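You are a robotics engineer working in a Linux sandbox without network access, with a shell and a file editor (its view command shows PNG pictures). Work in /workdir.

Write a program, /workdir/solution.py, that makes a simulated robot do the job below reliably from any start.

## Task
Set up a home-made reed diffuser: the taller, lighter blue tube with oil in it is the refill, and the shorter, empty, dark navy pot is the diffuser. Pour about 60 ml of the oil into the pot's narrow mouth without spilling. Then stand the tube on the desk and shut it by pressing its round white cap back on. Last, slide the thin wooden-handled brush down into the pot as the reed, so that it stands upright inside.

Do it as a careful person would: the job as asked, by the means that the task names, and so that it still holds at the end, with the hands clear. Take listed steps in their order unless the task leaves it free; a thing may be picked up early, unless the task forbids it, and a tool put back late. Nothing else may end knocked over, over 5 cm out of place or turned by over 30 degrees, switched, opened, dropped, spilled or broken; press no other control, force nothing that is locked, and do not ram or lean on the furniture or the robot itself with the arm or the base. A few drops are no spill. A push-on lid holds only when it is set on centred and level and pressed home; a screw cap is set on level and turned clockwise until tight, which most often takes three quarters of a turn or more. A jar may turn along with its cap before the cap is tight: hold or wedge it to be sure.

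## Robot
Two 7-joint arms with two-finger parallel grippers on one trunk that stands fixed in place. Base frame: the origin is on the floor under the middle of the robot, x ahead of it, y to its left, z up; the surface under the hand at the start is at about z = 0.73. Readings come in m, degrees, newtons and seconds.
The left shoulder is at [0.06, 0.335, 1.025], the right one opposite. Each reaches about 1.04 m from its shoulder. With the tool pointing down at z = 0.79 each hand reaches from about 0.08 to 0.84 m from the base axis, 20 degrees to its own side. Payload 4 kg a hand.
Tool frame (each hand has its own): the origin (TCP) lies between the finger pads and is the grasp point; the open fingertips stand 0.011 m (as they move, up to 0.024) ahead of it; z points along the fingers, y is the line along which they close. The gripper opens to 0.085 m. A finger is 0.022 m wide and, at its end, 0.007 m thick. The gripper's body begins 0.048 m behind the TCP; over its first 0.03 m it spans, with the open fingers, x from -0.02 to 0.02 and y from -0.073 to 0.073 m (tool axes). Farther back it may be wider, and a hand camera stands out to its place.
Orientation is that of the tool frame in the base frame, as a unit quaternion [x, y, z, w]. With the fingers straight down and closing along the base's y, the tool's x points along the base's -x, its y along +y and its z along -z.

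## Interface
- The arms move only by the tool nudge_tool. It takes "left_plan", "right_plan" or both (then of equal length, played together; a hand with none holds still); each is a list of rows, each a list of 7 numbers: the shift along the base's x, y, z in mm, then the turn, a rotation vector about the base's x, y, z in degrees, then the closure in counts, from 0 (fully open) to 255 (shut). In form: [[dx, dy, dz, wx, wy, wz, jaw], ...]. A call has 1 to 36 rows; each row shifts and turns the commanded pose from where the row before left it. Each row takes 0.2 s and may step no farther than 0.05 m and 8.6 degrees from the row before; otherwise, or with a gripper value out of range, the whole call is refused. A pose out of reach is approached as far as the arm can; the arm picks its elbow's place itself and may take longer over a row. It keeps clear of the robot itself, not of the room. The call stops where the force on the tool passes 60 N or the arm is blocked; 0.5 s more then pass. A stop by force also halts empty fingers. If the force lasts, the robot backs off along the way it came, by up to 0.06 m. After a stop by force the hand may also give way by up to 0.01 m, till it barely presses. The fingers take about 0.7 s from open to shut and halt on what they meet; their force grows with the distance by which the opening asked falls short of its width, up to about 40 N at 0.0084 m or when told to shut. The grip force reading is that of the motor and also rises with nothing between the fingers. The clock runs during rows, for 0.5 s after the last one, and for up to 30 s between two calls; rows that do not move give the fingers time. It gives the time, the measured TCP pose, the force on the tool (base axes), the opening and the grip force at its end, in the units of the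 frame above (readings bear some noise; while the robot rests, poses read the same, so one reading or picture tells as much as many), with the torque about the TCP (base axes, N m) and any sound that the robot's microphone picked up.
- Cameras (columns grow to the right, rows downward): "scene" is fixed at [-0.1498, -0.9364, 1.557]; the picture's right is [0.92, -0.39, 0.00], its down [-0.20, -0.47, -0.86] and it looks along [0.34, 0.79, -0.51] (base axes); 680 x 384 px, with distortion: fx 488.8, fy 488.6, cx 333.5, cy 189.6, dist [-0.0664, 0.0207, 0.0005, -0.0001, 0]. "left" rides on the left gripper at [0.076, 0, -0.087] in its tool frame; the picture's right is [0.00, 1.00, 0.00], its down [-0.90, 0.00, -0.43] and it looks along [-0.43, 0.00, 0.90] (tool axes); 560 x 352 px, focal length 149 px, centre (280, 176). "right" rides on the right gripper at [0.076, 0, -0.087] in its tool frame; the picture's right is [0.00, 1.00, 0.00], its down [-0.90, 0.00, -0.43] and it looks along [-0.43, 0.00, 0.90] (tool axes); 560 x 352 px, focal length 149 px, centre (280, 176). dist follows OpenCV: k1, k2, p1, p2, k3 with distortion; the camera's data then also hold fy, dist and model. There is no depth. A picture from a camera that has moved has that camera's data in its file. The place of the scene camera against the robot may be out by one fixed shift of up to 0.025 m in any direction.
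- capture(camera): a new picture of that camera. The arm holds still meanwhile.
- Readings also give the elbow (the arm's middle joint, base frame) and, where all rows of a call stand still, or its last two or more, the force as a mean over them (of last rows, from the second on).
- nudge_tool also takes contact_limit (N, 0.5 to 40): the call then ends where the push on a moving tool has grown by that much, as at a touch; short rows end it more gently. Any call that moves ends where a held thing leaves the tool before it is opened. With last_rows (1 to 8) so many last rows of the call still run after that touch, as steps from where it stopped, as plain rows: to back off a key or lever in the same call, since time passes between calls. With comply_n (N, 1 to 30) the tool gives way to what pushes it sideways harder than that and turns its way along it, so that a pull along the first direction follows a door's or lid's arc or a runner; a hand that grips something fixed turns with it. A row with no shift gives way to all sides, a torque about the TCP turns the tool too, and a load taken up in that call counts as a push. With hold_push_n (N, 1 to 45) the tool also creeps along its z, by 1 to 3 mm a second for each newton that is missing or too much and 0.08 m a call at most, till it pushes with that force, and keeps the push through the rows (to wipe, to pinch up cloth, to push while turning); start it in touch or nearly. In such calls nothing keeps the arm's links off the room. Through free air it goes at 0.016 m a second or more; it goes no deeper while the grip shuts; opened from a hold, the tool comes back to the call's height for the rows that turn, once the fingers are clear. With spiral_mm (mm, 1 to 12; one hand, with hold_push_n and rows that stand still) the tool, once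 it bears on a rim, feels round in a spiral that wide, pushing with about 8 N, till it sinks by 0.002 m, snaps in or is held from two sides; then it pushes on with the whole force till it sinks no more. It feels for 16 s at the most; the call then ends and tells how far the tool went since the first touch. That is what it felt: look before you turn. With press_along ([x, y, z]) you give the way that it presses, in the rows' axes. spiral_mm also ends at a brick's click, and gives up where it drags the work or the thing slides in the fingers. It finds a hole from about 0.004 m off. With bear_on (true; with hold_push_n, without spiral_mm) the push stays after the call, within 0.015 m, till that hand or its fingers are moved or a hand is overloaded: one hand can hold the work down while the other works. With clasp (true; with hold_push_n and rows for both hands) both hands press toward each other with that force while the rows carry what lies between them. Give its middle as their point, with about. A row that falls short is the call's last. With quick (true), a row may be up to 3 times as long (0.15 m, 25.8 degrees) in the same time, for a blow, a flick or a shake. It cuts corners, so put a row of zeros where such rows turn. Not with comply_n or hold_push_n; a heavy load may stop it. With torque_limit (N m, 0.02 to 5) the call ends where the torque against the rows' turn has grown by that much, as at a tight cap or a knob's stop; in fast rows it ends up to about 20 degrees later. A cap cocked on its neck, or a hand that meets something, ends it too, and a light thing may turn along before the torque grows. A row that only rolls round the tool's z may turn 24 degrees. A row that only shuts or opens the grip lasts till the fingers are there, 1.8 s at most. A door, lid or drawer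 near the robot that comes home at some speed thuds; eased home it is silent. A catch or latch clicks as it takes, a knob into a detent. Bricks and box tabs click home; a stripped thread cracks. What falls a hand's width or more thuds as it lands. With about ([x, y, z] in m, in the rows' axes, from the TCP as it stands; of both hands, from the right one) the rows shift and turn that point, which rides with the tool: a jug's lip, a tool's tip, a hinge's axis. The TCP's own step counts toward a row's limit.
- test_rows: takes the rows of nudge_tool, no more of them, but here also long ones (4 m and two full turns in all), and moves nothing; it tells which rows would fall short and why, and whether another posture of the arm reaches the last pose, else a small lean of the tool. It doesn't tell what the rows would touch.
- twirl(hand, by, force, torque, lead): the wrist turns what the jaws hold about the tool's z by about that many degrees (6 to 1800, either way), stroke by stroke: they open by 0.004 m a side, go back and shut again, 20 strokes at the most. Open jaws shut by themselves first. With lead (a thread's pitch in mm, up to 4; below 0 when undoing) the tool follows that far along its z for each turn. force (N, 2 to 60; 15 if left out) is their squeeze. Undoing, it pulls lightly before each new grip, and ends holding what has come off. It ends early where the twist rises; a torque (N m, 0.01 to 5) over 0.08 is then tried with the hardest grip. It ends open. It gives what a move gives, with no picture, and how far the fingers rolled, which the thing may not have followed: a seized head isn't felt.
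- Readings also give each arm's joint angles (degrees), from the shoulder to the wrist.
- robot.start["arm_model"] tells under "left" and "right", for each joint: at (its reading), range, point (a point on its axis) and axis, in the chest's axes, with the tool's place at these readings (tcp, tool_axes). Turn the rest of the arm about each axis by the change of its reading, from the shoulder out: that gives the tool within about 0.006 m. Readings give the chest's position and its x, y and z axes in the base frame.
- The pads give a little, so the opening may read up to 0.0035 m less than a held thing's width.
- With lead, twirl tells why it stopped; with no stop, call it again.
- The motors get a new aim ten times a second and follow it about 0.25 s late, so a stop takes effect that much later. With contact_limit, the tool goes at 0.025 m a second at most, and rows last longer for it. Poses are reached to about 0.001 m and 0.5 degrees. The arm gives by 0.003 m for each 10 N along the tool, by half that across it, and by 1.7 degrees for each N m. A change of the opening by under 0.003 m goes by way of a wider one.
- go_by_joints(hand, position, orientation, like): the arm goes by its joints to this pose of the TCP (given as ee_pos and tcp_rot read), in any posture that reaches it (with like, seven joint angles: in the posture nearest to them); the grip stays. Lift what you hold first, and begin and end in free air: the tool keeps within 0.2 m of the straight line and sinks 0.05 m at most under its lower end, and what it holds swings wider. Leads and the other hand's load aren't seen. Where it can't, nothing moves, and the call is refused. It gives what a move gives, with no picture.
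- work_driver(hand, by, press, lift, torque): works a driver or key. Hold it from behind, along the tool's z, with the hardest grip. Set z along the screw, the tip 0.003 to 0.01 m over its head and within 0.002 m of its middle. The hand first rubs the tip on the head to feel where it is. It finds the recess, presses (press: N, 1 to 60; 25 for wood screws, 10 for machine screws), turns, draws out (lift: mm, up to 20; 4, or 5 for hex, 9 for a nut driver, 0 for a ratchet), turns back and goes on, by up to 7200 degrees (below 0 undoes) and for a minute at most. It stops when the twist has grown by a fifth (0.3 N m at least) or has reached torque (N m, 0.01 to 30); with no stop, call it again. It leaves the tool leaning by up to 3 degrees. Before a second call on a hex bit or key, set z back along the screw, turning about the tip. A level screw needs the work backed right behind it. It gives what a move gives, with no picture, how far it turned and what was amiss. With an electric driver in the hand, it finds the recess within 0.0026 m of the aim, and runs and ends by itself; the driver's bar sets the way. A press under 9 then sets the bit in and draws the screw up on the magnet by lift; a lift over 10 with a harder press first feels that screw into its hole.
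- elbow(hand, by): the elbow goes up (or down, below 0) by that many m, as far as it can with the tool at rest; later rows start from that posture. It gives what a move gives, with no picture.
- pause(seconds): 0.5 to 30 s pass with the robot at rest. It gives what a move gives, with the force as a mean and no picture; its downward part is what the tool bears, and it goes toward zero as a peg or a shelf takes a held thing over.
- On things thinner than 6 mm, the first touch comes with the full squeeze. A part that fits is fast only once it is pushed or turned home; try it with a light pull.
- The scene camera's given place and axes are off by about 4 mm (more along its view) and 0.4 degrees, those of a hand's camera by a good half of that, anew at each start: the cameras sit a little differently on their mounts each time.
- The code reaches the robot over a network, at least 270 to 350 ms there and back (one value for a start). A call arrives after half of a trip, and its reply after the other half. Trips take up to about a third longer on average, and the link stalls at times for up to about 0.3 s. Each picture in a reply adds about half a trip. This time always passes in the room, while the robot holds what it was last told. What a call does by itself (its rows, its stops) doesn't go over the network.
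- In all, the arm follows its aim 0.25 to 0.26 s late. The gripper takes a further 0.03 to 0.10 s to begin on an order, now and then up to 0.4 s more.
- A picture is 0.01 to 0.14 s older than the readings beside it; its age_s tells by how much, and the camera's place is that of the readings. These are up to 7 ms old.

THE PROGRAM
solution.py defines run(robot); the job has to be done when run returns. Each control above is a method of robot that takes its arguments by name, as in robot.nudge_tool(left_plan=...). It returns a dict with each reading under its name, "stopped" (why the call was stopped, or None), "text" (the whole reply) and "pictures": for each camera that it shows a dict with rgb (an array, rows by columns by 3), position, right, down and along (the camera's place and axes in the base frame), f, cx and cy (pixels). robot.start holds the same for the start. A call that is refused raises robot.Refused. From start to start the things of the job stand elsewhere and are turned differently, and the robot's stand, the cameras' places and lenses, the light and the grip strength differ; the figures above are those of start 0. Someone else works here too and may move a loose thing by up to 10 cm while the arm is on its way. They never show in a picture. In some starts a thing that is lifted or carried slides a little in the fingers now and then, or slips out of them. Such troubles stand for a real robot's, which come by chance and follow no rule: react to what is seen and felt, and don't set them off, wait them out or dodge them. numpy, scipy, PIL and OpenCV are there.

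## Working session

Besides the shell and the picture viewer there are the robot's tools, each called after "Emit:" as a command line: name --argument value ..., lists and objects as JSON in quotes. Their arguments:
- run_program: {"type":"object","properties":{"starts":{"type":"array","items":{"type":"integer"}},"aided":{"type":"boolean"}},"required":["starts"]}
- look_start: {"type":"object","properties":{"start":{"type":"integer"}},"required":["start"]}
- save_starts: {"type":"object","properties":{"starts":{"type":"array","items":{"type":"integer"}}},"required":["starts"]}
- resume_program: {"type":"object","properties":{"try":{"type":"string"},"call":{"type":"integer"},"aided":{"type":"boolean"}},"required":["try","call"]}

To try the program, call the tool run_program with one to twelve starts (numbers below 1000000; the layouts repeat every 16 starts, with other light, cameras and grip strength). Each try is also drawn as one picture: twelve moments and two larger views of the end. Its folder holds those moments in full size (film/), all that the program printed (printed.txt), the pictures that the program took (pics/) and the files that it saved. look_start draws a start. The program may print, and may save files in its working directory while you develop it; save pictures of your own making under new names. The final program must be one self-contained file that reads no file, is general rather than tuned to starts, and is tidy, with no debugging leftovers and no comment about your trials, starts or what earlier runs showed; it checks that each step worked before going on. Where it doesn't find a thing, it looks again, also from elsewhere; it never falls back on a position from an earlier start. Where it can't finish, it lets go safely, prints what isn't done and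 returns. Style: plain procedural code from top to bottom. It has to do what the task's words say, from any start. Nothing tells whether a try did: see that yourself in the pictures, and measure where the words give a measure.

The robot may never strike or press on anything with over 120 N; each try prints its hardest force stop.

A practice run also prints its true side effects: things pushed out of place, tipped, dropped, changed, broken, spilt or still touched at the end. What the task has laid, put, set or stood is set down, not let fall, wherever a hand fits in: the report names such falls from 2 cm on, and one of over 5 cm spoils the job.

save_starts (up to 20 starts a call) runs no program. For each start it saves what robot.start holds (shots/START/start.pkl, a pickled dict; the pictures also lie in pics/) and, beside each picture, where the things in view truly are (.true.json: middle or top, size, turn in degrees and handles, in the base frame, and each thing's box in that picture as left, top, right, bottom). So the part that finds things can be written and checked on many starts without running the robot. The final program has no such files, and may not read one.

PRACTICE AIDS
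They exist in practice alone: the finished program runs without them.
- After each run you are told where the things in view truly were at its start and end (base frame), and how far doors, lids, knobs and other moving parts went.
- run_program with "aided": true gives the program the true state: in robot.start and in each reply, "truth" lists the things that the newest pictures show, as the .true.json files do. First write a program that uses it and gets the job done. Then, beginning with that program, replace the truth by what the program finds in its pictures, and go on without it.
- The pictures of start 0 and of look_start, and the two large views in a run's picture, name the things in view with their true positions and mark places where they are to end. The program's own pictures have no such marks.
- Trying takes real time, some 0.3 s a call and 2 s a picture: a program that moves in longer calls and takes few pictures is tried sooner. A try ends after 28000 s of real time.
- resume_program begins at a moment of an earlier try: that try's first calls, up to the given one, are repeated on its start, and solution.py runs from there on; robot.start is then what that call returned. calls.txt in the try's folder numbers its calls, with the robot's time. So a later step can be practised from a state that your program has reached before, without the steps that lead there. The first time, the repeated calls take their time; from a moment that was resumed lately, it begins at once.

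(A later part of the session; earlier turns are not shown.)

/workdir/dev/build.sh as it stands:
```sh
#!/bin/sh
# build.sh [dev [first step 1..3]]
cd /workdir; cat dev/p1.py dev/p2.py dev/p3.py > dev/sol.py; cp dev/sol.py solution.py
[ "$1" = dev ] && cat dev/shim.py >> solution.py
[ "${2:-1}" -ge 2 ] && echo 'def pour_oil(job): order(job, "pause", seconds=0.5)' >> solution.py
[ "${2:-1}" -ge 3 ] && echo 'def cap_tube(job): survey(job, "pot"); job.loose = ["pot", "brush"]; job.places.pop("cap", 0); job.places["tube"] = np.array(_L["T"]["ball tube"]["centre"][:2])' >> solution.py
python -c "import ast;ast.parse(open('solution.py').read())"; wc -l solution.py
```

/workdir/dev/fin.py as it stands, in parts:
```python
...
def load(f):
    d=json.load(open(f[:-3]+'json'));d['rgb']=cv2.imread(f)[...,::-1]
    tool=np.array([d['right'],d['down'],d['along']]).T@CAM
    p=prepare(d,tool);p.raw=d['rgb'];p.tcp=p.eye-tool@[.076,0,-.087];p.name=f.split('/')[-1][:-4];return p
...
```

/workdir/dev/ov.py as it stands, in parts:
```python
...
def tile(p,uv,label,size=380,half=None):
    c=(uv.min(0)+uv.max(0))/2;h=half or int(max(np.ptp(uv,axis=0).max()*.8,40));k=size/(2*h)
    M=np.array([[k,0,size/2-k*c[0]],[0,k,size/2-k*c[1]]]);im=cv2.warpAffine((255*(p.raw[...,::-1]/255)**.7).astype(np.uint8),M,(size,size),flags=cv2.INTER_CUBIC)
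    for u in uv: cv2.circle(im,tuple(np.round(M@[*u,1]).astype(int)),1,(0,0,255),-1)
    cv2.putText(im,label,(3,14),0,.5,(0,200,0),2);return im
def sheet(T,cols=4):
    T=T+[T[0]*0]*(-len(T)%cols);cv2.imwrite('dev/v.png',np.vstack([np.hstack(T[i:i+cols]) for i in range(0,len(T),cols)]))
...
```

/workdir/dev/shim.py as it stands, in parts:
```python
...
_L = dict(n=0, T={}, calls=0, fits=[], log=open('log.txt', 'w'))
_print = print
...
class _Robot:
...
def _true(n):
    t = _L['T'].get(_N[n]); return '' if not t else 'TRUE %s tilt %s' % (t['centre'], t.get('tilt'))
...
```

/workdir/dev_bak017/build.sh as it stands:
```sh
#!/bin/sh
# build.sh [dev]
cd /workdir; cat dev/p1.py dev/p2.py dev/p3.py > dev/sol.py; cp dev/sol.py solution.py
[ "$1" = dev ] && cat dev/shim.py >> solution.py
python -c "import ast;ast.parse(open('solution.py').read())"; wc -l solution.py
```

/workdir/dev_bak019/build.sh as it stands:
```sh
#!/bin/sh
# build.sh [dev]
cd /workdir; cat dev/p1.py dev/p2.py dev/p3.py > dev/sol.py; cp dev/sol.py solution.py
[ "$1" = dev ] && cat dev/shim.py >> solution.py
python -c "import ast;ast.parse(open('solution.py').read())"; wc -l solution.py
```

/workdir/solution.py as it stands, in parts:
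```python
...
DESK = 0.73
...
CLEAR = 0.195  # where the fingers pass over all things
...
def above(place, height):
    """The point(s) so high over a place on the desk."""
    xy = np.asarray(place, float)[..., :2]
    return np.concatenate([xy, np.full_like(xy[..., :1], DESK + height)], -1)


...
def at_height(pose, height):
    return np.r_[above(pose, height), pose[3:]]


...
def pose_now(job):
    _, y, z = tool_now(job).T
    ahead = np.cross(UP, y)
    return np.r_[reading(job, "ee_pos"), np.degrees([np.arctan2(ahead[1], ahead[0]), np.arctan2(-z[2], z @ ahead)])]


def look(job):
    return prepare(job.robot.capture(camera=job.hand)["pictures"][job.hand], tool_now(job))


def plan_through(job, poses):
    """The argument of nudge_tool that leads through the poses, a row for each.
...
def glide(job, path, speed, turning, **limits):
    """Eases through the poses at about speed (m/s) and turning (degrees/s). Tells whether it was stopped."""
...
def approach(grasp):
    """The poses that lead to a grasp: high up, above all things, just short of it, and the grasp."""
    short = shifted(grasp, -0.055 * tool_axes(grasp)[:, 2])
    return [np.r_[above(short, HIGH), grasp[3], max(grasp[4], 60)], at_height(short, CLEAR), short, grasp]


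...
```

Emit:
run_program --starts '[89,90,91,92,93,94,95,96,97,98,99,100]'

```text
start 89: the program ran to its end; ended at 342 s after 138 calls; force stops 0; side effects: none; picture: runs/044_start89/film.png
truly, at the start (base frame, m): ball tube middle [0.456, -0.059, 0.797], turned -24.0 degrees; brush pot middle [0.567, -0.033, 0.785], turned -17.0 degrees; dusting brush middle [0.45, -0.272, 0.734], turned -180.0 degrees; brush pot top [0.567, -0.033, 0.736], turned -17.0 degrees; ball tube cap middle [0.4, -0.2, 0.741], turned 180.0 degrees; table tennis ball middle [0.635, -0.23, 0.754], turned 179.0 degrees; table tennis ball middle [0.62, -0.165, 0.754], turned -15.0 degrees; usb stick middle [0.636, -0.375, 0.734], turned -110.0 degrees; cracked ball middle [0.696, -0.247, 0.751], turned -83.0 degrees; ball tray middle [0.66, -0.18, 0.746], turned 180.0 degrees; table tennis ball middle [0.648, -0.12, 0.754], turned -112.0 degrees; table tennis ball middle [0.69, -0.175, 0.754], turned 82.0 degrees
truly, at the end (base frame, m): ball tube middle [0.435, -0.005, 0.797], turned -24.0 degrees; brush pot middle [0.567, -0.033, 0.785], turned -17.0 degrees; dusting brush middle [0.567, -0.053, 0.833], turned -179.0 degrees; brush pot top [0.567, -0.033, 0.736], turned -17.0 degrees; mug middle [0.62, 0.25, 0.777], turned -140.0 degrees; table tennis ball middle [0.635, -0.23, 0.754], turned 179.0 degrees; table tennis ball middle [0.62, -0.165, 0.754], turned -15.0 degrees; cracked ball middle [0.696, -0.247, 0.751], turned -83.0 degrees; usb stick middle [0.636, -0.375, 0.734], turned -110.0 degrees; ball tube cap middle [0.435, -0.005, 0.868], turned 179.0 degrees; table tennis ball middle [0.69, -0.175, 0.754], turned 82.0 degrees; ball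 tray middle [0.66, -0.18, 0.746], turned 180.0 degrees; table tennis ball middle [0.648, -0.12, 0.754], turned -112.0 degrees; sponge middle [0.595, 0.08, 0.746]; table tennis ball middle [0.7, -0.115, 0.754], turned 151.0 degrees; plastic tub middle [0.867, -0.038, 0.956], turned 180.0 degrees

start 90: the program ran to its end; ended at 360 s after 138 calls; force stops 0; side effects: none; picture: runs/044_start90/film.png
truly, at the start (base frame, m): ball tube middle [0.398, -0.071, 0.797], turned 34.0 degrees; brush pot middle [0.34, 0.163, 0.785], turned 102.0 degrees; dusting brush middle [0.4, -0.222, 0.734], turned -180.0 degrees; brush pot top [0.34, 0.163, 0.736], turned 102.0 degrees; ball tube cap middle [0.35, -0.15, 0.741], turned 180.0 degrees; table tennis ball middle [0.585, -0.18, 0.754], turned 179.0 degrees; table tennis ball middle [0.57, -0.115, 0.754], turned -15.0 degrees; usb stick middle [0.586, -0.325, 0.734], turned -110.0 degrees; cracked ball middle [0.646, -0.197, 0.751], turned -83.0 degrees; table tennis ball middle [0.598, -0.07, 0.754], turned -112.0 degrees; ball tray middle [0.61, -0.13, 0.746], turned 180.0 degrees; sponge middle [0.545, 0.13, 0.746]; table tennis ball middle [0.64, -0.125, 0.754], turned 82.0 degrees
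truly, at the end (base frame, m): ball tube middle [0.398, 0.014, 0.797], turned 34.0 degrees; brush pot middle [0.34, 0.163, 0.785], turned 102.0 degrees; dusting brush middle [0.329, 0.147, 0.833], turned 152.0 degrees; brush pot top [0.34, 0.163, 0.736], turned 102.0 degrees; mug middle [0.57, 0.3, 0.777], turned -140.0 degrees; table tennis ball middle [0.585, -0.18, 0.754], turned 179.0 degrees; usb stick middle [0.586, -0.325, 0.734], turned -110.0 degrees; cracked ball middle [0.646, -0.197, 0.751], turned -83.0 degrees; sponge middle [0.545, 0.13, 0.746]; ball tube cap middle [0.398, 0.014, 0.868], turned 180.0 degrees; table tennis ball middle [0.57, -0.115, 0.754], turned -15.0 degrees; table tennis ball middle [0.64, -0.125, 0.754], turned 82.0 degrees; ball tray middle [0.61, -0.13, 0.746], turned 180.0 degrees; table tennis ball middle [0.598, -0.07, 0.754], turned -112.0 degrees; table tennis ball middle [0.65, -0.065, 0.754], turned 151.0 degrees

start 91: the program ran to its end; ended at 431 s after 175 calls; force stops 0; side effects: none; picture: runs/044_start91/film.png
truly, at the start (base frame, m): ball tube middle [0.505, -0.055, 0.797], turned -123.0 degrees; brush pot middle [0.396, -0.064, 0.785], turned 132.0 degrees; dusting brush middle [0.45, -0.272, 0.734], turned -180.0 degrees; brush pot top [0.396, -0.064, 0.736], turned 132.0 degrees; ball tube cap middle [0.4, -0.2, 0.741], turned 180.0 degrees; table tennis ball middle [0.635, -0.23, 0.754], turned 179.0 degrees; sponge middle [0.595, 0.08, 0.746]; usb stick middle [0.636, -0.375, 0.734], turned -110.0 degrees; table tennis ball middle [0.62, -0.165, 0.754], turned -15.0 degrees; cracked ball middle [0.696, -0.247, 0.751], turned -83.0 degrees; mug middle [0.62, 0.25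, 0.777], turned -140.0 degrees; ball tray middle [0.66, -0.18, 0.746], turned 180.0 degrees; table tennis ball middle [0.648, -0.12, 0.754], turned -112.0 degrees; table tennis ball middle [0.69, -0.175, 0.754], turned 82.0 degrees
truly, at the end (base frame, m): ball tube middle [0.527, -0.054, 0.797], turned -126.0 degrees; brush pot middle [0.396, -0.064, 0.785], turned 132.0 degrees; dusting brush middle [0.402, -0.083, 0.834], turned -164.0 degrees; brush pot top [0.396, -0.064, 0.736], turned 132.0 degrees; ball tube cap middle [0.527, -0.054, 0.868], turned -180.0 degrees; mug middle [0.62, 0.25, 0.777], turned -140.0 degrees; table tennis ball middle [0.635, -0.23, 0.754], turned 179.0 degrees; table tennis ball middle [0.62, -0.165, 0.754], turned -15.0 degrees; cracked ball middle [0.696, -0.247, 0.751], turned -83.0 degrees; usb stick middle [0.636, -0.375, 0.734], turned -110.0 degrees; table tennis ball middle [0.69, -0.175, 0.754], turned 82.0 degrees; ball tray middle [0.66, -0.18, 0.746], turned 180.0 degrees; table tennis ball middle [0.648, -0.12, 0.754], turned -112.0 degrees; sponge middle [0.595, 0.08, 0.746]; table tennis ball middle [0.7, -0.115, 0.754], turned 151.0 degrees; plastic tub middle [0.867, -0.038, 0.956], turned 180.0 degrees
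While bringing the brush to the pot: the brush is not in the fingers.
While standing the brush in the pot: the brush does not stand in the pot.

start 92: the program ran to its end; ended at 718 s after 284 calls; force stops 0; side effects: brush pot tipped; spilled 30 ml or g; spilled 27 ml, which were soaked up; brush pot was pushed out of place; something was spilt; picture: runs/044_start92/film.png
truly, at the start (base frame, m): ball tube middle [0.495, -0.145, 0.797], turned -85.0 degrees; brush pot middle [0.364, -0.116, 0.785], turned -39.0 degrees; dusting brush middle [0.4, -0.272, 0.734], turned -180.0 degrees; brush pot top [0.364, -0.116, 0.736], turned -39.0 degrees; plastic tub middle [0.817, -0.038, 0.956], turned 180.0 degrees; table tennis ball middle [0.598, -0.12, 0.754], turned -112.0 degrees; sponge middle [0.545, 0.08, 0.746]; table tennis ball middle [0.65, -0.115, 0.754], turned 151.0 degrees; wooden riser middle [0.817, -0.038, 0.809], turned 180.0 degrees; table tennis ball middle [0.57, -0.165, 0.754], turned -15.0 degrees; table tennis ball middle [0.64, -0.175, 0.754], turned 82.0 degrees; ball tray middle [0.61, -0.18, 0.746], turned 180.0 degrees; table tennis ball middle [0.585, -0.23, 0.754], turned 179.0 degrees; cracked ball middle [0.646, -0.247, 0.751], turned -83.0 degrees; mug middle [0.57, 0.25, 0.777], turned -140.0 degrees; ball tube cap middle [0.35, -0.2, 0.741], turned 180.0 degrees
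truly, at the end (base frame, m): ball tube middle [0.493, -0.067, 0.797], turned -85.0 degrees; brush pot middle [0.412, -0.057, 0.756], turned -47.0 degrees; dusting brush middle [0.391, -0.245, 0.738], turned 89.0 degrees; brush pot top [0.377, -0.091, 0.756], turned -47.0 degrees; ball tube cap middle [0.493, -0.067, 0.868], turned -170.0 degrees; mug middle [0.57, 0.25, 0.777], turned -140.0 degrees; table tennis ball middle [0.57, -0.165, 0.754], turned -15.0 degrees; plastic tub middle [0.817, -0.038, 0.956], turned 180.0 degrees; table tennis ball middle [0.598, -0.12, 0.754], turned -112.0 degrees; table tennis ball middle [0.585, -0.23, 0.754], turned 179.0 degrees; sponge middle [0.545, 0.08, 0.746]; table tennis ball middle [0.64, -0.175, 0.754], turned 82.0 degrees; table tennis ball middle [0.65, -0.115, 0.754], turned 151.0 degrees; ball tray middle [0.61, -0.18, 0.746], turned 180.0 degrees; cracked ball middle [0.646, -0.247, 0.751], turned -83.0 degrees; wooden riser middle [0.817, -0.038, 0.809], turned 180.0 degrees
While pouring the oil and standing the tube on the desk: the tube has slipped in the fingers.
While capping the tube: the cap has slipped in the fingers.
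While getting clear: the cap did not get down to the desk.
While bringing the brush to the pot: a move was stopped in row 8 (right hand): the held thing left the tool; the commanded pose is now the measured one.
While standing the brush in the pot: the brush does not stand in the pot.
While bringing the brush to the pot: the pot is not where it was.

start 93: the program ran to its end; ended at 381 s after 144 calls; force stops 0; side effects: none; picture: runs/044_start93/film.png
truly, at the start (base frame, m): ball tube middle [0.394, 0.042, 0.797], turned -61.0 degrees; brush pot middle [0.41, 0.336, 0.785], turned -92.0 degrees; dusting brush middle [0.4, -0.172, 0.734], turned -180.0 degrees; brush pot top [0.41, 0.336, 0.736], turned -92.0 degrees; table tennis ball middle [0.57, -0.065, 0.754], turned -15.0 degrees; ball tube cap middle [0.35, -0.1, 0.741], turned 180.0 degrees; table tennis ball middle [0.585, -0.13, 0.754], turned 179.0 degrees; table tennis ball middle [0.598, -0.02, 0.754], turned -112.0 degrees; table tennis ball middle [0.64, -0.075, 0.754], turned 82.0 degrees; ball tray middle [0.61, -0.08, 0.746], turned 180.0 degrees; cracked ball middle [0.646, -0.147, 0.751], turned -83.0 degrees; table tennis ball middle [0.65, -0.015, 0.754], turned 151.0 degrees; usb stick middle [0.586, -0.275, 0.734], turned -110.0 degrees; plastic tub middle [0.817, 0.062, 0.956], turned 180.0 degrees; sponge middle [0.545, 0.18, 0.746]
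truly, at the end (base frame, m): ball tube middle [0.369, 0.06, 0.797], turned -61.0 degrees; brush pot middle [0.41, 0.336, 0.785], turned -92.0 degrees; dusting brush middle [0.416, 0.317, 0.834], turned -163.0 degrees; brush pot top [0.41, 0.336, 0.736], turned -92.0 degrees; mug middle [0.57, 0.35, 0.777], turned -140.0 degrees; usb stick middle [0.586, -0.275, 0.734], turned -110.0 degrees; ball tube cap middle [0.369, 0.06, 0.868], turned -180.0 degrees; sponge middle [0.545, 0.18, 0.746]; table tennis ball middle [0.585, -0.13, 0.754], turned 179.0 degrees; cracked ball middle [0.646, -0.147, 0.751], turned -83.0 degrees; plastic tub middle [0.817, 0.062, 0.956], turned 180.0 degrees; table tennis ball middle [0.57, -0.065, 0.754], turned -15.0 degrees; table tennis ball middle [0.64, -0.075, 0.754], turned 82.0 degrees; ball tray middle [0.61, -0.08, 0.746], turned 180.0 degrees; gamepad plug middle [0.673, -0.511, 0.742], turned 13.0 degrees; wooden riser middle [0.817, 0.062, 0.809], turned 180.0 degrees

start 94: the program ran to its end; ended at 344 s after 140 calls; force stops 0; side effects: none; picture: runs/044_start94/film.png
truly, at the start (base frame, m): ball tube middle [0.489, -0.12, 0.797], turned -121.0 degrees; brush pot middle [0.347, 0.058, 0.785], turned -38.0 degrees; dusting brush middle [0.4, -0.222, 0.734], turned -180.0 degrees; brush pot top [0.347, 0.058, 0.736], turned -38.0 degrees; sponge middle [0.545, 0.13, 0.746]; table tennis ball middle [0.585, -0.18, 0.754], turned 179.0 degrees; usb stick middle [0.586, -0.325, 0.734], turned -110.0 degrees; table tennis ball middle [0.57, -0.115, 0.754], turned -15.0 degrees; table tennis ball middle [0.598, -0.07, 0.754], turned -112.0 degrees; cracked ball middle [0.646, -0.197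, 0.751], turned -83.0 degrees; ball tube cap middle [0.35, -0.15, 0.741], turned 180.0 degrees; plastic tub middle [0.817, 0.012, 0.956], turned -180.0 degrees; table tennis ball middle [0.64, -0.125, 0.754], turned 82.0 degrees; ball tray middle [0.61, -0.13, 0.746], turned -180.0 degrees; table tennis ball middle [0.65, -0.065, 0.754], turned 151.0 degrees; mug middle [0.57, 0.3, 0.777], turned -140.0 degrees
truly, at the end (base frame, m): ball tube middle [0.501, -0.053, 0.797], turned -121.0 degrees; brush pot middle [0.347, 0.058, 0.785], turned -38.0 degrees; dusting brush middle [0.354, 0.04, 0.833], turned -165.0 degrees; brush pot top [0.347, 0.058, 0.736], turned -38.0 degrees; mug middle [0.57, 0.3, 0.777], turned -140.0 degrees; ball tube cap middle [0.501, -0.053, 0.868], turned 179.0 degrees; table tennis ball middle [0.585, -0.18, 0.754], turned 179.0 degrees; usb stick middle [0.586, -0.325, 0.734], turned -110.0 degrees; cracked ball middle [0.646, -0.197, 0.751], turned -83.0 degrees; sponge middle [0.545, 0.13, 0.746]; table tennis ball middle [0.57, -0.115, 0.754], turned -15.0 degrees; table tennis ball middle [0.64, -0.125, 0.754], turned 82.0 degrees; ball tray middle [0.61, -0.13, 0.746], turned -180.0 degrees; table tennis ball middle [0.598, -0.07, 0.754], turned -112.0 degrees; plastic tub middle [0.817, 0.012, 0.956], turned -180.0 degrees; table tennis ball middle [0.65, -0.065, 0.754], turned 151.0 degrees

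start 95: the program ran to its end; ended at 447 s after 177 calls; force stops 0; side effects: none; picture: runs/044_start95/film.png
truly, at the start (base frame, m): ball tube middle [0.489, -0.079, 0.797], turned -66.0 degrees; brush pot middle [0.45, 0.331, 0.785], turned -115.0 degrees; dusting brush middle [0.4, -0.222, 0.734], turned -180.0 degrees; brush pot top [0.45, 0.331, 0.736], turned -115.0 degrees; sponge middle [0.545, 0.13, 0.746]; mug middle [0.57, 0.3, 0.777], turned -140.0 degrees; ball tube cap middle [0.35, -0.15, 0.741], turned 180.0 degrees; table tennis ball middle [0.585, -0.18, 0.754], turned 179.0 degrees; table tennis ball middle [0.57, -0.115, 0.754], turned -15.0 degrees
truly, at the end (base frame, m): ball tube middle [0.47, -0.007, 0.797], turned -67.0 degrees; brush pot middle [0.45, 0.331, 0.785], turned -115.0 degrees; dusting brush middle [0.445, 0.312, 0.834], turned 166.0 degrees; brush pot top [0.45, 0.331, 0.736], turned -115.0 degrees; mug middle [0.57, 0.3, 0.777], turned -140.0 degrees; table tennis ball middle [0.585, -0.18, 0.754], turned 179.0 degrees; usb stick middle [0.586, -0.325, 0.734], turned -110.0 degrees; cracked ball middle [0.646, -0.197, 0.751], turned -83.0 degrees; ball tube cap middle [0.47, -0.007, 0.868], turned -180.0 degrees; sponge middle [0.545, 0.13, 0.746]; table tennis ball middle [0.57, -0.115, 0.754], turned -15.0 degrees; table tennis ball middle [0.64, -0.125, 0.754], turned 82.0 degrees; ball tray middle [0.61, -0.13, 0.746], turned 180.0 degrees; table tennis ball middle [0.598, -0.07, 0.754], turned -112.0 degrees; plastic tub middle [0.817, 0.012, 0.956], turned 180.0 degrees; table tennis ball middle [0.65, -0.065, 0.754], turned 151.0 degrees
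While pouring the oil and standing the tube on the desk: the tube has slipped in the fingers.

start 96: the program ran to its end; ended at 405 s after 150 calls; force stops 0; side effects: none; picture: runs/044_start96/film.png
truly, at the start (base frame, m): ball tube middle [0.44, -0.068, 0.797], turned 120.0 degrees; brush pot middle [0.303, 0.355, 0.785], turned -98.0 degrees; dusting brush middle [0.4, -0.222, 0.734], turned -180.0 degrees; brush pot top [0.303, 0.355, 0.736], turned -98.0 degrees; sponge middle [0.545, 0.13, 0.746]; mug middle [0.57, 0.3, 0.777], turned -140.0 degrees; ball tube cap middle [0.35, -0.15, 0.741], turned 180.0 degrees; table tennis ball middle [0.57, -0.115, 0.754], turned -15.0 degrees; table tennis ball middle [0.585, -0.18, 0.754], turned 179.0 degrees; table tennis ball middle [0.598, -0.07, 0.754], turned -112.0 degrees; table tennis ball middle [0.64, -0.125, 0.754], turned 82.0 degrees; ball tray middle [0.61, -0.13, 0.746], turned 180.0 degrees; cracked ball middle [0.646, -0.197, 0.751], turned -83.0 degrees; table tennis ball middle [0.65, -0.065, 0.754], turned 151.0 degrees
truly, at the end (base frame, m): ball tube middle [0.472, -0.016, 0.797], turned 126.0 degrees; brush pot middle [0.303, 0.355, 0.785], turned -98.0 degrees; dusting brush middle [0.31, 0.337, 0.834], turned -152.0 degrees; brush pot top [0.303, 0.355, 0.736], turned -98.0 degrees; mug middle [0.57, 0.3, 0.777], turned -140.0 degrees; table tennis ball middle [0.585, -0.18, 0.754], turned 179.0 degrees; usb stick middle [0.586, -0.325, 0.734], turned -110.0 degrees; ball tube cap middle [0.472, -0.016, 0.868], turned -180.0 degrees; cracked ball middle [0.646, -0.197, 0.751], turned -83.0 degrees; sponge middle [0.545, 0.13, 0.746]; table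 tennis ball middle [0.57, -0.115, 0.754], turned -15.0 degrees; table tennis ball middle [0.64, -0.125, 0.754], turned 82.0 degrees; ball tray middle [0.61, -0.13, 0.746], turned 180.0 degrees; table tennis ball middle [0.598, -0.07, 0.754], turned -112.0 degrees; plastic tub middle [0.817, 0.012, 0.956], turned 180.0 degrees; table tennis ball middle [0.65, -0.065, 0.754], turned 151.0 degrees

start 97: the program ran to its end; ended at 392 s after 150 calls; force stops 0; side effects: none; picture: runs/044_start97/film.png
truly, at the start (base frame, m): ball tube middle [0.483, -0.156, 0.797], turned -108.0 degrees; brush pot middle [0.312, 0.259, 0.785], turned 65.0 degrees; dusting brush middle [0.4, -0.272, 0.734], turned -180.0 degrees; brush pot top [0.312, 0.259, 0.736], turned 65.0 degrees; sponge middle [0.545, 0.08, 0.746]; mug middle [0.57, 0.25, 0.777], turned -140.0 degrees; table tennis ball middle [0.585, -0.23, 0.754], turned 179.0 degrees; table tennis ball middle [0.57, -0.165, 0.754], turned -15.0 degrees; ball tube cap middle [0.35, -0.2, 0.741], turned 180.0 degrees; cracked ball middle [0.646, -0.247, 0.751], turned -83.0 degrees; usb stick middle [0.586, -0.375, 0.734], turned -110.0 degrees; table tennis ball middle [0.64, -0.175, 0.754], turned 82.0 degrees; ball tray middle [0.61, -0.18, 0.746], turned 180.0 degrees; table tennis ball middle [0.598, -0.12, 0.754], turned -112.0 degrees; table tennis ball middle [0.65, -0.115, 0.754], turned 151.0 degrees; plastic tub middle [0.817, -0.038, 0.956], turned 180.0 degrees
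truly, at the end (base frame, m): ball tube middle [0.475, -0.062, 0.797], turned -110.0 degrees; brush pot middle [0.312, 0.259, 0.785], turned 65.0 degrees; dusting brush middle [0.326, 0.245, 0.834], turned -134.0 degrees; brush pot top [0.312, 0.259, 0.736], turned 65.0 degrees; mug middle [0.57, 0.25, 0.777], turned -140.0 degrees; ball tube cap middle [0.475, -0.062, 0.868], turned -180.0 degrees; table tennis ball middle [0.585, -0.23, 0.754], turned 179.0 degrees; cracked ball middle [0.646, -0.247, 0.751], turned -83.0 degrees; table tennis ball middle [0.57, -0.165, 0.754], turned -15.0 degrees; usb stick middle [0.586, -0.375, 0.734], turned -110.0 degrees; table tennis ball middle [0.64, -0.175, 0.754], turned 82.0 degrees; ball tray middle [0.61, -0.18, 0.746], turned 180.0 degrees; table tennis ball middle [0.598, -0.12, 0.754], turned -112.0 degrees; table tennis ball middle [0.65, -0.115, 0.754], turned 151.0 degrees; plastic tub middle [0.817, -0.038, 0.956], turned 180.0 degrees; sponge middle [0.545, 0.08, 0.746]

start 98: the program ran to its end; ended at 354 s after 140 calls; force stops 0; side effects: none; picture: runs/044_start98/film.png
truly, at the start (base frame, m): ball tube middle [0.437, -0.057, 0.797], turned -86.0 degrees; brush pot middle [0.485, 0.196, 0.785], turned -75.0 degrees; dusting brush middle [0.45, -0.222, 0.734], turned -180.0 degrees; brush pot top [0.485, 0.196, 0.736], turned -75.0 degrees; sponge middle [0.595, 0.13, 0.746]; ball tube cap middle [0.4, -0.15, 0.741], turned 180.0 degrees; mug middle [0.62, 0.3, 0.777], turned -140.0 degrees; table tennis ball middle [0.635, -0.18, 0.754], turned 179.0 degrees; table tennis ball middle [0.62, -0.115, 0.754], turned -15.0 degrees
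truly, at the end (base frame, m): ball tube middle [0.401, 0.006, 0.797], turned -84.0 degrees; brush pot middle [0.485, 0.196, 0.785], turned -75.0 degrees; dusting brush middle [0.491, 0.177, 0.834], turned -164.0 degrees; brush pot top [0.485, 0.196, 0.736], turned -75.0 degrees; mug middle [0.62, 0.3, 0.777], turned -140.0 degrees; table tennis ball middle [0.635, -0.18, 0.754], turned 179.0 degrees; usb stick middle [0.636, -0.325, 0.734], turned -110.0 degrees; cracked ball middle [0.696, -0.197, 0.751], turned -83.0 degrees; sponge middle [0.595, 0.13, 0.746]; ball tube cap middle [0.4, 0.006, 0.869], turned 180.0 degrees; table tennis ball middle [0.62, -0.115, 0.754], turned -15.0 degrees; table tennis ball middle [0.69, -0.125, 0.754], turned 82.0 degrees; ball tray middle [0.66, -0.13, 0.746], turned 180.0 degrees; table tennis ball middle [0.648, -0.07, 0.754], turned -112.0 degrees; table tennis ball middle [0.7, -0.065, 0.754], turned 151.0 degrees

start 99: the program ran to its end; ended at 373 s after 144 calls; force stops 0; side effects: none; picture: runs/044_start99/film.png
truly, at the start (base frame, m): ball tube middle [0.485, -0.064, 0.797], turned -47.0 degrees; brush pot middle [0.393, 0.196, 0.785], turned 116.0 degrees; dusting brush middle [0.4, -0.222, 0.734], turned -180.0 degrees; brush pot top [0.393, 0.196, 0.736], turned 116.0 degrees; sponge middle [0.545, 0.13, 0.746]; ball tube cap middle [0.35, -0.15, 0.741], turned 180.0 degrees; mug middle [0.57, 0.3, 0.777], turned -140.0 degrees; table tennis ball middle [0.585, -0.18, 0.754], turned 179.0 degrees; table tennis ball middle [0.57, -0.115, 0.754], turned -15.0 degrees; table tennis ball middle [0.598, -0.07, 0.754], turned -112.0 degrees; cracked ball middle [0.646, -0.197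, 0.751], turned -83.0 degrees; ball tray middle [0.61, -0.13, 0.746], turned -180.0 degrees; table tennis ball middle [0.64, -0.125, 0.754], turned 82.0 degrees; usb stick middle [0.586, -0.325, 0.734], turned -110.0 degrees; table tennis ball middle [0.65, -0.065, 0.754], turned 151.0 degrees; plastic tub middle [0.817, 0.012, 0.956], turned -180.0 degrees
truly, at the end (base frame, m): ball tube middle [0.47, -0.014, 0.797], turned -46.0 degrees; brush pot middle [0.393, 0.196, 0.785], turned 116.0 degrees; dusting brush middle [0.382, 0.181, 0.833], turned 147.0 degrees; brush pot top [0.393, 0.196, 0.736], turned 116.0 degrees; mug middle [0.57, 0.3, 0.777], turned -140.0 degrees; table tennis ball middle [0.585, -0.18, 0.754], turned 179.0 degrees; usb stick middle [0.586, -0.325, 0.734], turned -110.0 degrees; ball tube cap middle [0.47, -0.014, 0.868], turned 179.0 degrees; cracked ball middle [0.646, -0.197, 0.751], turned -83.0 degrees; sponge middle [0.545, 0.13, 0.746]; table tennis ball middle [0.57, -0.115, 0.754], turned -15.0 degrees; table tennis ball middle [0.64, -0.125, 0.754], turned 82.0 degrees; ball tray middle [0.61, -0.13, 0.746], turned -180.0 degrees; table tennis ball middle [0.598, -0.07, 0.754], turned -112.0 degrees; plastic tub middle [0.817, 0.012, 0.956], turned -180.0 degrees; table tennis ball middle [0.65, -0.065, 0.754], turned 151.0 degrees
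truly, parts that move: top pedestal drawer slides from 0 (shut) to 455 (open) mm: 0 at the start, 0 to 0 on the way, 0 at the end

start 100: the program ran to its end; ended at 446 s after 171 calls; force stops 0; side effects: none; picture: runs/044_start100/film.png
truly, at the start (base frame, m): ball tube middle [0.454, -0.153, 0.797], turned 92.0 degrees; brush pot middle [0.322, 0.301, 0.785], turned 2.0 degrees; dusting brush middle [0.4, -0.272, 0.734], turned -180.0 degrees; brush pot top [0.322, 0.301, 0.736], turned 2.0 degrees; ball tube cap middle [0.35, -0.2, 0.741], turned 180.0 degrees
truly, at the end (base frame, m): ball tube middle [0.467, -0.056, 0.797], turned 92.0 degrees; brush pot middle [0.322, 0.301, 0.785], turned 2.0 degrees; dusting brush middle [0.336, 0.287, 0.833], turned -133.0 degrees; brush pot top [0.322, 0.301, 0.736], turned 2.0 degrees; mug middle [0.57, 0.25, 0.777], turned -140.0 degrees; ball tube cap middle [0.467, -0.056, 0.868], turned 180.0 degrees; table tennis ball middle [0.585, -0.23, 0.754], turned 179.0 degrees; cracked ball middle [0.646, -0.247, 0.751], turned -83.0 degrees; table tennis ball middle [0.57, -0.165, 0.754], turned -15.0 degrees; usb stick middle [0.586, -0.375, 0.734], turned -110.0 degrees; table tennis ball middle [0.64, -0.175, 0.754], turned 82.0 degrees; ball tray middle [0.61, -0.18, 0.746], turned 180.0 degrees; table tennis ball middle [0.598, -0.12, 0.754], turned -112.0 degrees; table tennis ball middle [0.65, -0.115, 0.754], turned 151.0 degrees; plastic tub middle [0.817, -0.038, 0.956], turned 180.0 degrees; sponge middle [0.545, 0.08, 0.746]
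```

```bash
cd /workdir; cat /tmp/a.py; cat dev/fin.py; tail -75 runs/044_start92/calls.txt | cut -c1-130; ls runs/044_start92/pics | grep png | tail -32 | tr '\n' ' '
```

```text
import sys; sys.path.insert(0,'dev')
from fin import *
np.set_printoptions(precision=0,suppress=True)
F=files(sys.argv[1])
for f in F[int(sys.argv[2]):int(sys.argv[3])]:
    i=info(f)
    if abs(i[2]-1.1)>.003: print(f.split('/')[-1], i*[1000,1000,1000,1,1])
import sys,glob,json; sys.path.insert(0,'dev')
from ov import *
CAM=np.array([[0,1,0],[-.9026,0,-.4305],[-.4305,0,.9026]])
def load(f):
    d=json.load(open(f[:-3]+'json'));d['rgb']=cv2.imread(f)[...,::-1]
    tool=np.array([d['right'],d['down'],d['along']]).T@CAM
    p=prepare(d,tool);p.raw=d['rgb'];p.tcp=p.eye-tool@[.076,0,-.087];p.name=f.split('/')[-1][:-4];return p
def info(f):
    d=json.load(open(f[:-3]+'json'));tool=np.array([d['right'],d['down'],d['along']]).T@CAM
    _,y,z=tool.T;a=np.cross(UP,y)
    return np.r_[np.array(d['position'])-tool@[.076,0,-.087],np.degrees([np.arctan2(a[1],a[0]),np.arctan2(-z[2],z@a)])]
def files(run): return [f for f in sorted(glob.glob(f'runs/{run}/pics/*.png')) if '/000_' not in f]
210 520.6 s capture
211 526.3 s go_by_joints
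212 526.7 s capture
213 529.4 s go_by_joints
214 529.8 s capture
215 537.7 s go_by_joints
216 538.1 s capture
217 541.7 s go_by_joints
218 542.0 s capture
219 549.9 s nudge_tool
220 551.4 s nudge_tool
221 553.7 s go_by_joints
222 554.0 s capture
223 556.5 s go_by_joints
224 556.9 s capture
225 559.6 s go_by_joints
226 559.9 s capture
227 562.6 s go_by_joints
228 563.0 s capture
229 568.4 s go_by_joints
230 568.8 s capture
231 571.5 s go_by_joints
232 571.9 s capture
233 579.7 s go_by_joints
234 580.1 s capture
235 583.7 s go_by_joints
236 584.1 s capture
237 596.8 s go_by_joints
238 601.9 s go_by_joints
239 602.3 s test_rows
240 604.2 s nudge_tool
241 606.9 s nudge_tool
242 607.2 s capture
243 613.6 s nudge_tool
244 614.1 s capture
245 617.4 s nudge_tool
246 621.1 s nudge_tool
247 622.6 s nudge_tool
248 624.4 s nudge_tool
249 625.9 s nudge_tool
250 627.6 s nudge_tool
251 629.5 s nudge_tool
252 629.9 s capture
253 632.7 s nudge_tool
254 638.6 s nudge_tool
255 639.0 s capture
256 639.8 s capture
257 641.2 s nudge_tool
258 647.2 s nudge_tool
259 653.1 s nudge_tool
260 659.1 s nudge_tool
261 662.1 s nudge_tool
262 662.5 s capture
263 664.6 s nudge_tool
264 666.9 s nudge_tool
265 670.5 s nudge_tool
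266 672.4 s nudge_tool
267 676.8 s go_by_joints
268 677.2 s capture
269 681.7 s go_by_joints
270 682.0 s capture
271 684.8 s go_by_joints
272 685.2 s capture
273 687.8 s go_by_joints
274 688.2 s capture
275 692.8 s go_by_joints
276 693.2 s capture
277 696.0 s go_by_joints
278 696.4 s capture
279 704.1 s go_by_joints
280 704.5 s capture
281 707.9 s go_by_joints
282 708.2 s capture
283 715.9 s nudge_tool
284 717.4 s nudge_tool
231_right.png 237_right.png 244_right.png 246_left.png 248_left.png 250_right.png 252_left.png 254_right.png 257_left.png 259_right.png 263_left.png 265_right.png 267_left.png 269_right.png 272_left.png 274_right.png 276_left.png 278_right.png 285_right.png 287_right.png 295_right.png 299_right.png 300_right.png 306_right.png 313_right.png 315_left.png 317_left.png 319_right.png 321_left.png 323_right.png 325_left.png 328_right.png 
```

View /workdir/runs/044_start92/film.png

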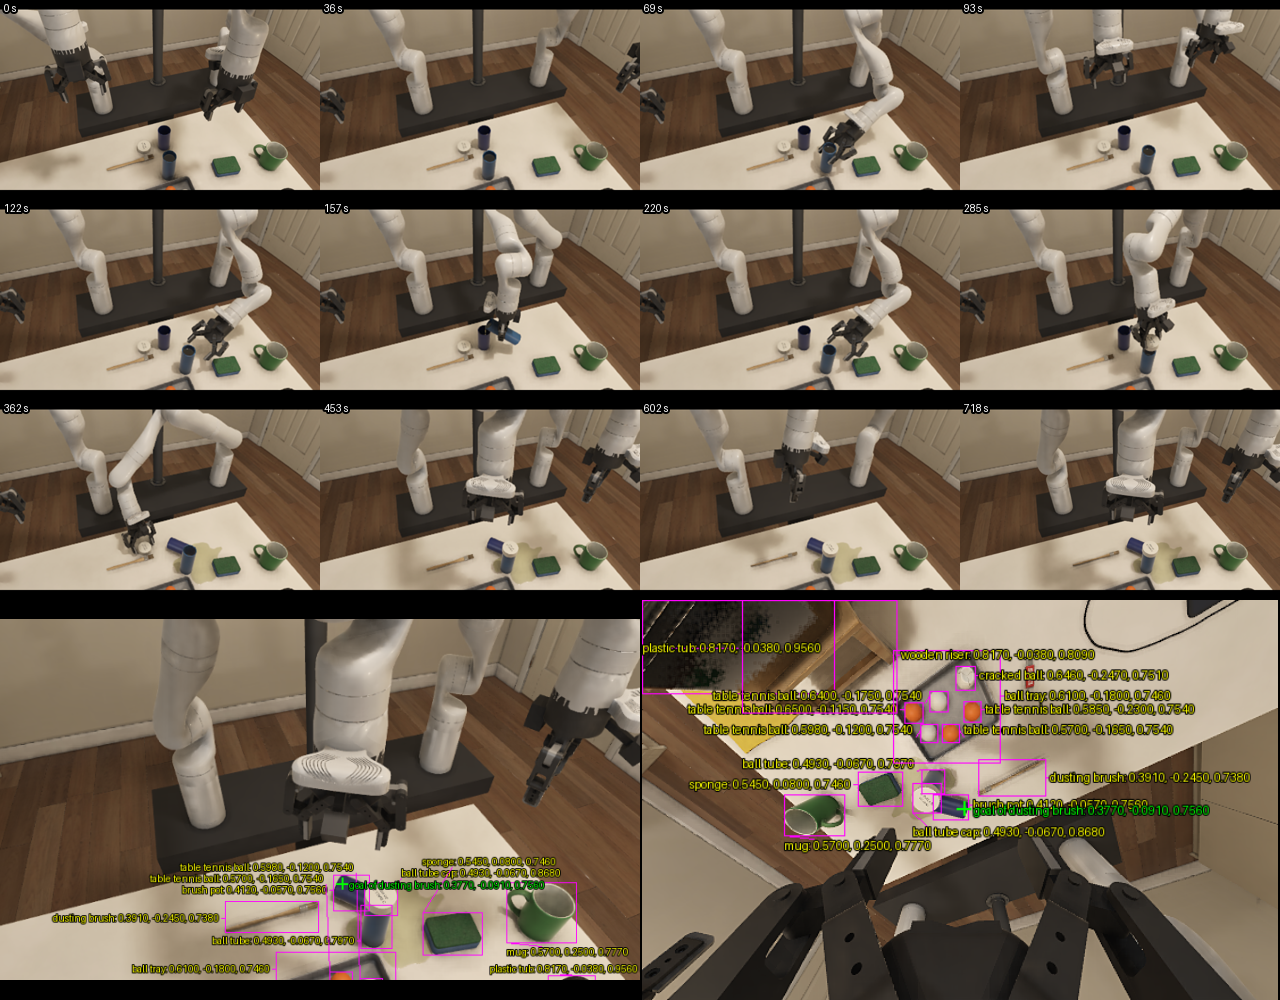

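```bash
cd /workdir && python /tmp/a.py 044_start92 28 56; awk '$2>275 && $2<345' runs/044_start92/calls.txt | tr '\n' ';'
```

```text
095_left.png [ 402.  -50.  841. -120.   77.]
099_left.png [ 413.  -31.  847. -120.   30.]
101_left.png [453. -51. 849. -97.  30.]
103_left.png [496. -73. 850. -75.  30.]
109_left.png [494. -73. 803. -75.  30.]
130_left.png [ 330. -203.  925.   15.   75.]
135_left.png [ 349. -201.  785.   15.   75.]
138_left.png [420. -86. 922.  15.  90.]
140_left.png [491. -72. 906.  15.  73.]
141_left.png [492. -72. 906.  15.  73.]
147_left.png [ 344. -203.  763.   15.   58.]
152_left.png [ 344. -203.  767.   15.   43.]
172_left.png [ 322. -205.  924.   15.   60.]
177_left.png [ 354. -204.  783.   15.   60.]
180_left.png [425. -90. 925.  15.  90.]
182_left.png [486. -71. 902.  15.  54.]
190_left.png [490. -72. 902.  15.  60.]
107 275.7 s nudge_tool;108 278.1 s nudge_tool;109 278.5 s capture;110 281.7 s nudge_tool;111 282.0 s capture;112 282.8 s capture;113 284.8 s nudge_tool;114 288.5 s nudge_tool;115 297.1 s nudge_tool;116 299.6 s nudge_tool;117 300.0 s capture;118 301.8 s nudge_tool;119 303.8 s nudge_tool;120 308.4 s nudge_tool;121 308.8 s capture;122 311.1 s nudge_tool;123 312.4 s nudge_tool;124 313.7 s nudge_tool;125 315.3 s nudge_tool;126 322.0 s go_by_joints;127 322.4 s capture;128 326.9 s go_by_joints;129 327.3 s capture;130 330.0 s go_by_joints;131 330.3 s capture;132 333.2 s go_by_joints;133 333.5 s capture;134 341.4 s go_by_joints;
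```

```bash
cd /workdir && cat > dev/t42.py <<'E'
import sys; sys.path.insert(0,'dev')
from fin import *
T=[]
for n in sys.argv[2:]:
    p=load(glob.glob(f'runs/{sys.argv[1]}/pics/{n}_*.png')[0]);T.append(tile(p,np.array([[280.,190]]),n,half=150))
sheet(T)
E
python dev/t42.py 044_start92 130 135 138 140 141 147 152 172
```

```text
(no output)
```

View /workdir/dev/v.png

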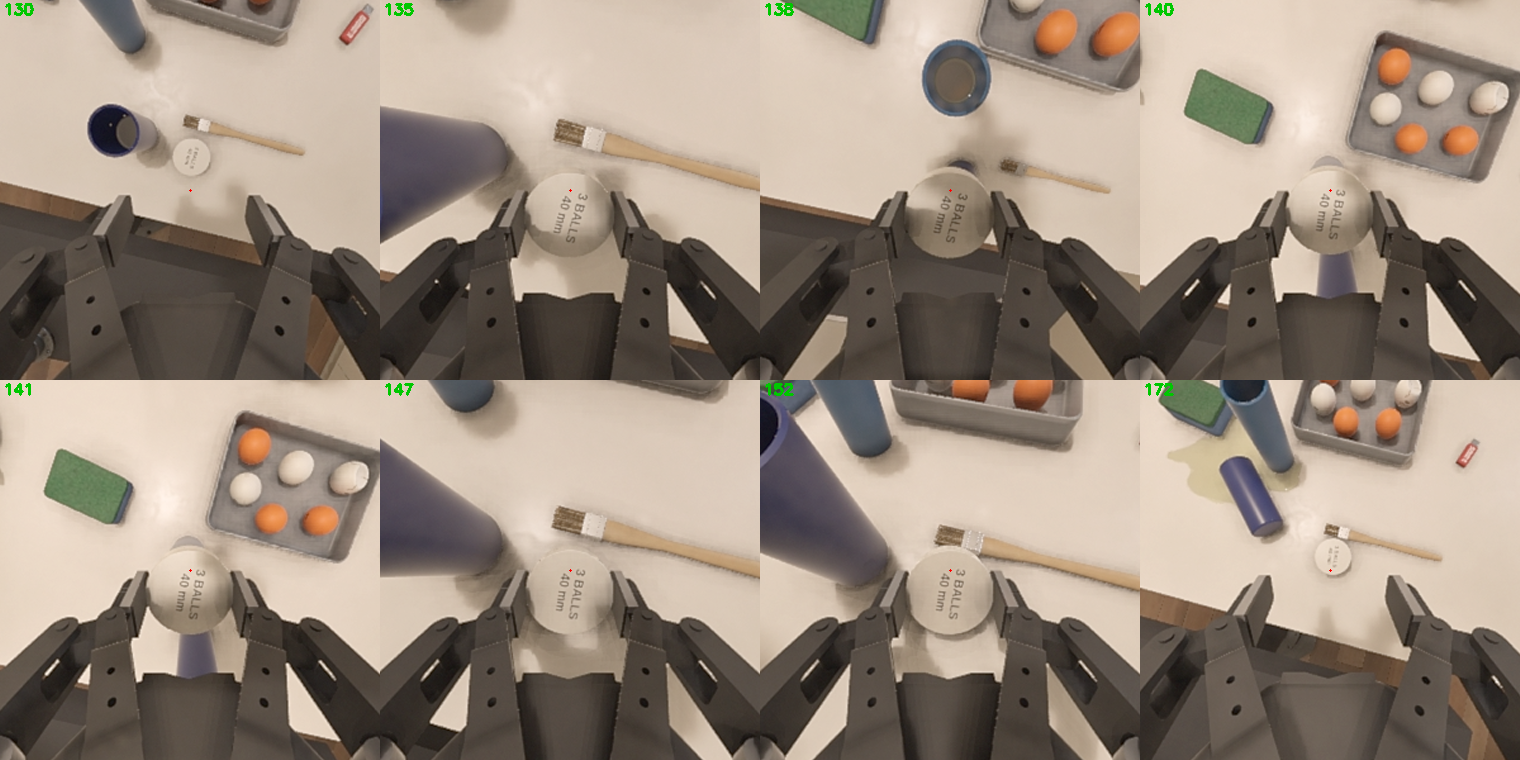

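```bash
cd /workdir && dev/build.sh dev && cat >> solution.py <<'E'
def run(robot):
    robot=_Robot(robot)
    job = SimpleNamespace(robot=robot, now=robot.start, hand="left", heard="", jaw={"left": 30, "right": 0}, load=None)
    _L['job']=job
    _print(pose_now(job)*[1000,1000,1000,1,1], job.now['left_joint angles'], job.now['left_elbow'])
    high, _, short, here = approach(pose_now(job))
    glide(job, [short], 0.05, 25); _print(job.now['stopped'], pose_now(job)*[1000,1000,1000,1,1], job.now['left_joint angles'])
    here = pose_now(job)
    glide(job, [at_height(here, max(here[2] - DESK, CLEAR)), np.r_[here[:2], high[2:]]], 0.12, 25); _print(job.now['stopped'], pose_now(job)*[1000,1000,1000,1,1], job.now['left_joint angles'])
    look(job); _print(_true('pot'))
    here=pose_now(job)
    for name,path in [('pitch',[np.r_[here[:4],75]]),('up',[at_height(here,CLEAR)]),('both',[np.r_[above(here,CLEAR),here[3],75]])]:
        _print(name, robot.r.test_rows(**plan_through(job,np.array(path)))['text'][:300])
E
```

```text
1342 solution.py
```

Emit:
resume_program --try "044_start92" --call 122 --aided true

```text
start 92: the program ran to its end; ended at 316 s after 6 calls; force stops 0; side effects: none; picture: runs/045_start92/film.png
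truly, at the start (base frame, m): ball tube middle [0.495, -0.145, 0.797], turned -85.0 degrees; brush pot middle [0.364, -0.116, 0.785], turned -39.0 degrees; dusting brush middle [0.4, -0.272, 0.734], turned -180.0 degrees; brush pot top [0.364, -0.116, 0.736], turned -39.0 degrees; plastic tub middle [0.817, -0.038, 0.956], turned 180.0 degrees; table tennis ball middle [0.598, -0.12, 0.754], turned -112.0 degrees; sponge middle [0.545, 0.08, 0.746]; table tennis ball middle [0.65, -0.115, 0.754], turned 151.0 degrees; wooden riser middle [0.817, -0.038, 0.809], turned 180.0 degrees; table tennis ball middle [0.57, -0.165, 0.754], turned -15.0 degrees; table tennis ball middle [0.64, -0.175, 0.754], turned 82.0 degrees; ball tray middle [0.61, -0.18, 0.746], turned 180.0 degrees; table tennis ball middle [0.585, -0.23, 0.754], turned 179.0 degrees; cracked ball middle [0.646, -0.247, 0.751], turned -83.0 degrees; mug middle [0.57, 0.25, 0.777], turned -140.0 degrees; ball tube cap middle [0.35, -0.2, 0.741], turned 180.0 degrees
truly, at the end (base frame, m): ball tube middle [0.494, -0.07, 0.797], turned -83.0 degrees; brush pot middle [0.364, -0.116, 0.785], turned -39.0 degrees; dusting brush middle [0.4, -0.272, 0.734], turned -180.0 degrees; brush pot top [0.364, -0.116, 0.736], turned -39.0 degrees; ball tube cap middle [0.358, -0.199, 0.741], turned -172.0 degrees; table tennis ball middle [0.57, -0.165, 0.754], turned -15.0 degrees; table tennis ball middle [0.585, -0.23, 0.754], turned 179.0 degrees; table tennis ball middle [0.598, -0.12, 0.754], turned -112.0 degrees; ball tray middle [0.61, -0.18, 0.746], turned 180.0 degrees; usb stick middle [0.586, -0.375, 0.734], turned -110.0 degrees; table tennis ball middle [0.64, -0.175, 0.754], turned 82.0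 degrees; cracked ball middle [0.646, -0.247, 0.751], turned -83.0 degrees; table tennis ball middle [0.65, -0.115, 0.754], turned 151.0 degrees; sponge middle [0.545, 0.08, 0.746]
[ 343.3 -202.   765.9   15.    43.2] [55.9, 87.0, -73.2, 71.1, 111.5, 111.5, -138.6] [0.3054, -0.0147, 1.0535]
None [ 343.3 -202.   765.9   14.9   43.2] [55.9, 87.0, -73.2, 71.1, 111.5, 111.5, -138.6]
None [ 344.1 -201.3  771.1   14.9   43.2] [56.0, 85.6, -71.6, 71.4, 109.6, 110.6, -138.9]
TRUE [0.364, -0.116, 0.785] tilt 0
pitch every row is in reach
up left hand would fall short: row 1 (row 1: the arm would meet the other arm; short by 0.155 m and 0.0 degrees; another posture of the arm reaches the last pose)
both every row is in reach
```

```bash
cd /workdir; dev/build.sh dev && cat >> solution.py <<'E'
def run(robot):
    robot=_Robot(robot)
    job = SimpleNamespace(robot=robot, now=robot.start, hand="left", heard="", jaw={"left": 255, "right": 0}, load=None)
    _L['job']=job
    look(job); _print(pose_now(job)*[1000,1000,1000,1,1], _true('cap'))
E
```

```text
1342 solution.py
```

Emit:
resume_program --try "044_start92" --call 110 --aided true

```text
start 92: the program ran to its end; ended at 282 s after 1 calls; force stops 0; side effects: ball tube cap is still touched; picture: runs/046_start92/film.png
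truly, at the start (base frame, m): ball tube middle [0.495, -0.145, 0.797], turned -85.0 degrees; brush pot middle [0.364, -0.116, 0.785], turned -39.0 degrees; dusting brush middle [0.4, -0.272, 0.734], turned -180.0 degrees; brush pot top [0.364, -0.116, 0.736], turned -39.0 degrees; plastic tub middle [0.817, -0.038, 0.956], turned 180.0 degrees; table tennis ball middle [0.598, -0.12, 0.754], turned -112.0 degrees; sponge middle [0.545, 0.08, 0.746]; table tennis ball middle [0.65, -0.115, 0.754], turned 151.0 degrees; wooden riser middle [0.817, -0.038, 0.809], turned 180.0 degrees; table tennis ball middle [0.57, -0.165, 0.754], turned -15.0 degrees; table tennis ball middle [0.64, -0.175, 0.754], turned 82.0 degrees; ball tray middle [0.61, -0.18, 0.746], turned 180.0 degrees; table tennis ball middle [0.585, -0.23, 0.754], turned 179.0 degrees; cracked ball middle [0.646, -0.247, 0.751], turned -83.0 degrees; mug middle [0.57, 0.25, 0.777], turned -140.0 degrees; ball tube cap middle [0.35, -0.2, 0.741], turned 180.0 degrees
truly, at the end (base frame, m): ball tube middle [0.494, -0.07, 0.797], turned -83.0 degrees; brush pot middle [0.364, -0.116, 0.785], turned -39.0 degrees; dusting brush middle [0.4, -0.272, 0.734], turned -180.0 degrees; brush pot top [0.364, -0.116, 0.736], turned -39.0 degrees; ball tube cap middle [0.494, -0.071, 0.89], turned -174.0 degrees; table tennis ball middle [0.598, -0.12, 0.754], turned -112.0 degrees; table tennis ball middle [0.57, -0.165, 0.754], turned -15.0 degrees; table tennis ball middle [0.65, -0.115, 0.754], turned 151.0 degrees; sponge middle [0.545, 0.08, 0.746]; ball tray middle [0.61, -0.18, 0.746], turned 180.0 degrees; table tennis ball middle [0.64, -0.175, 0.754], turned 82.0 degrees; table tennis ball middle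 [0.585, -0.23, 0.754], turned 179.0 degrees; cracked ball middle [0.646, -0.247, 0.751], turned -83.0 degrees; plastic tub middle [0.817, -0.038, 0.956], turned 180.0 degrees; wooden riser middle [0.817, -0.038, 0.809], turned 180.0 degrees; usb stick middle [0.586, -0.375, 0.734], turned -110.0 degrees
[492.1 -71.5 906.8  14.9  73.4] TRUE [0.494, -0.071, 0.89] tilt 1
```

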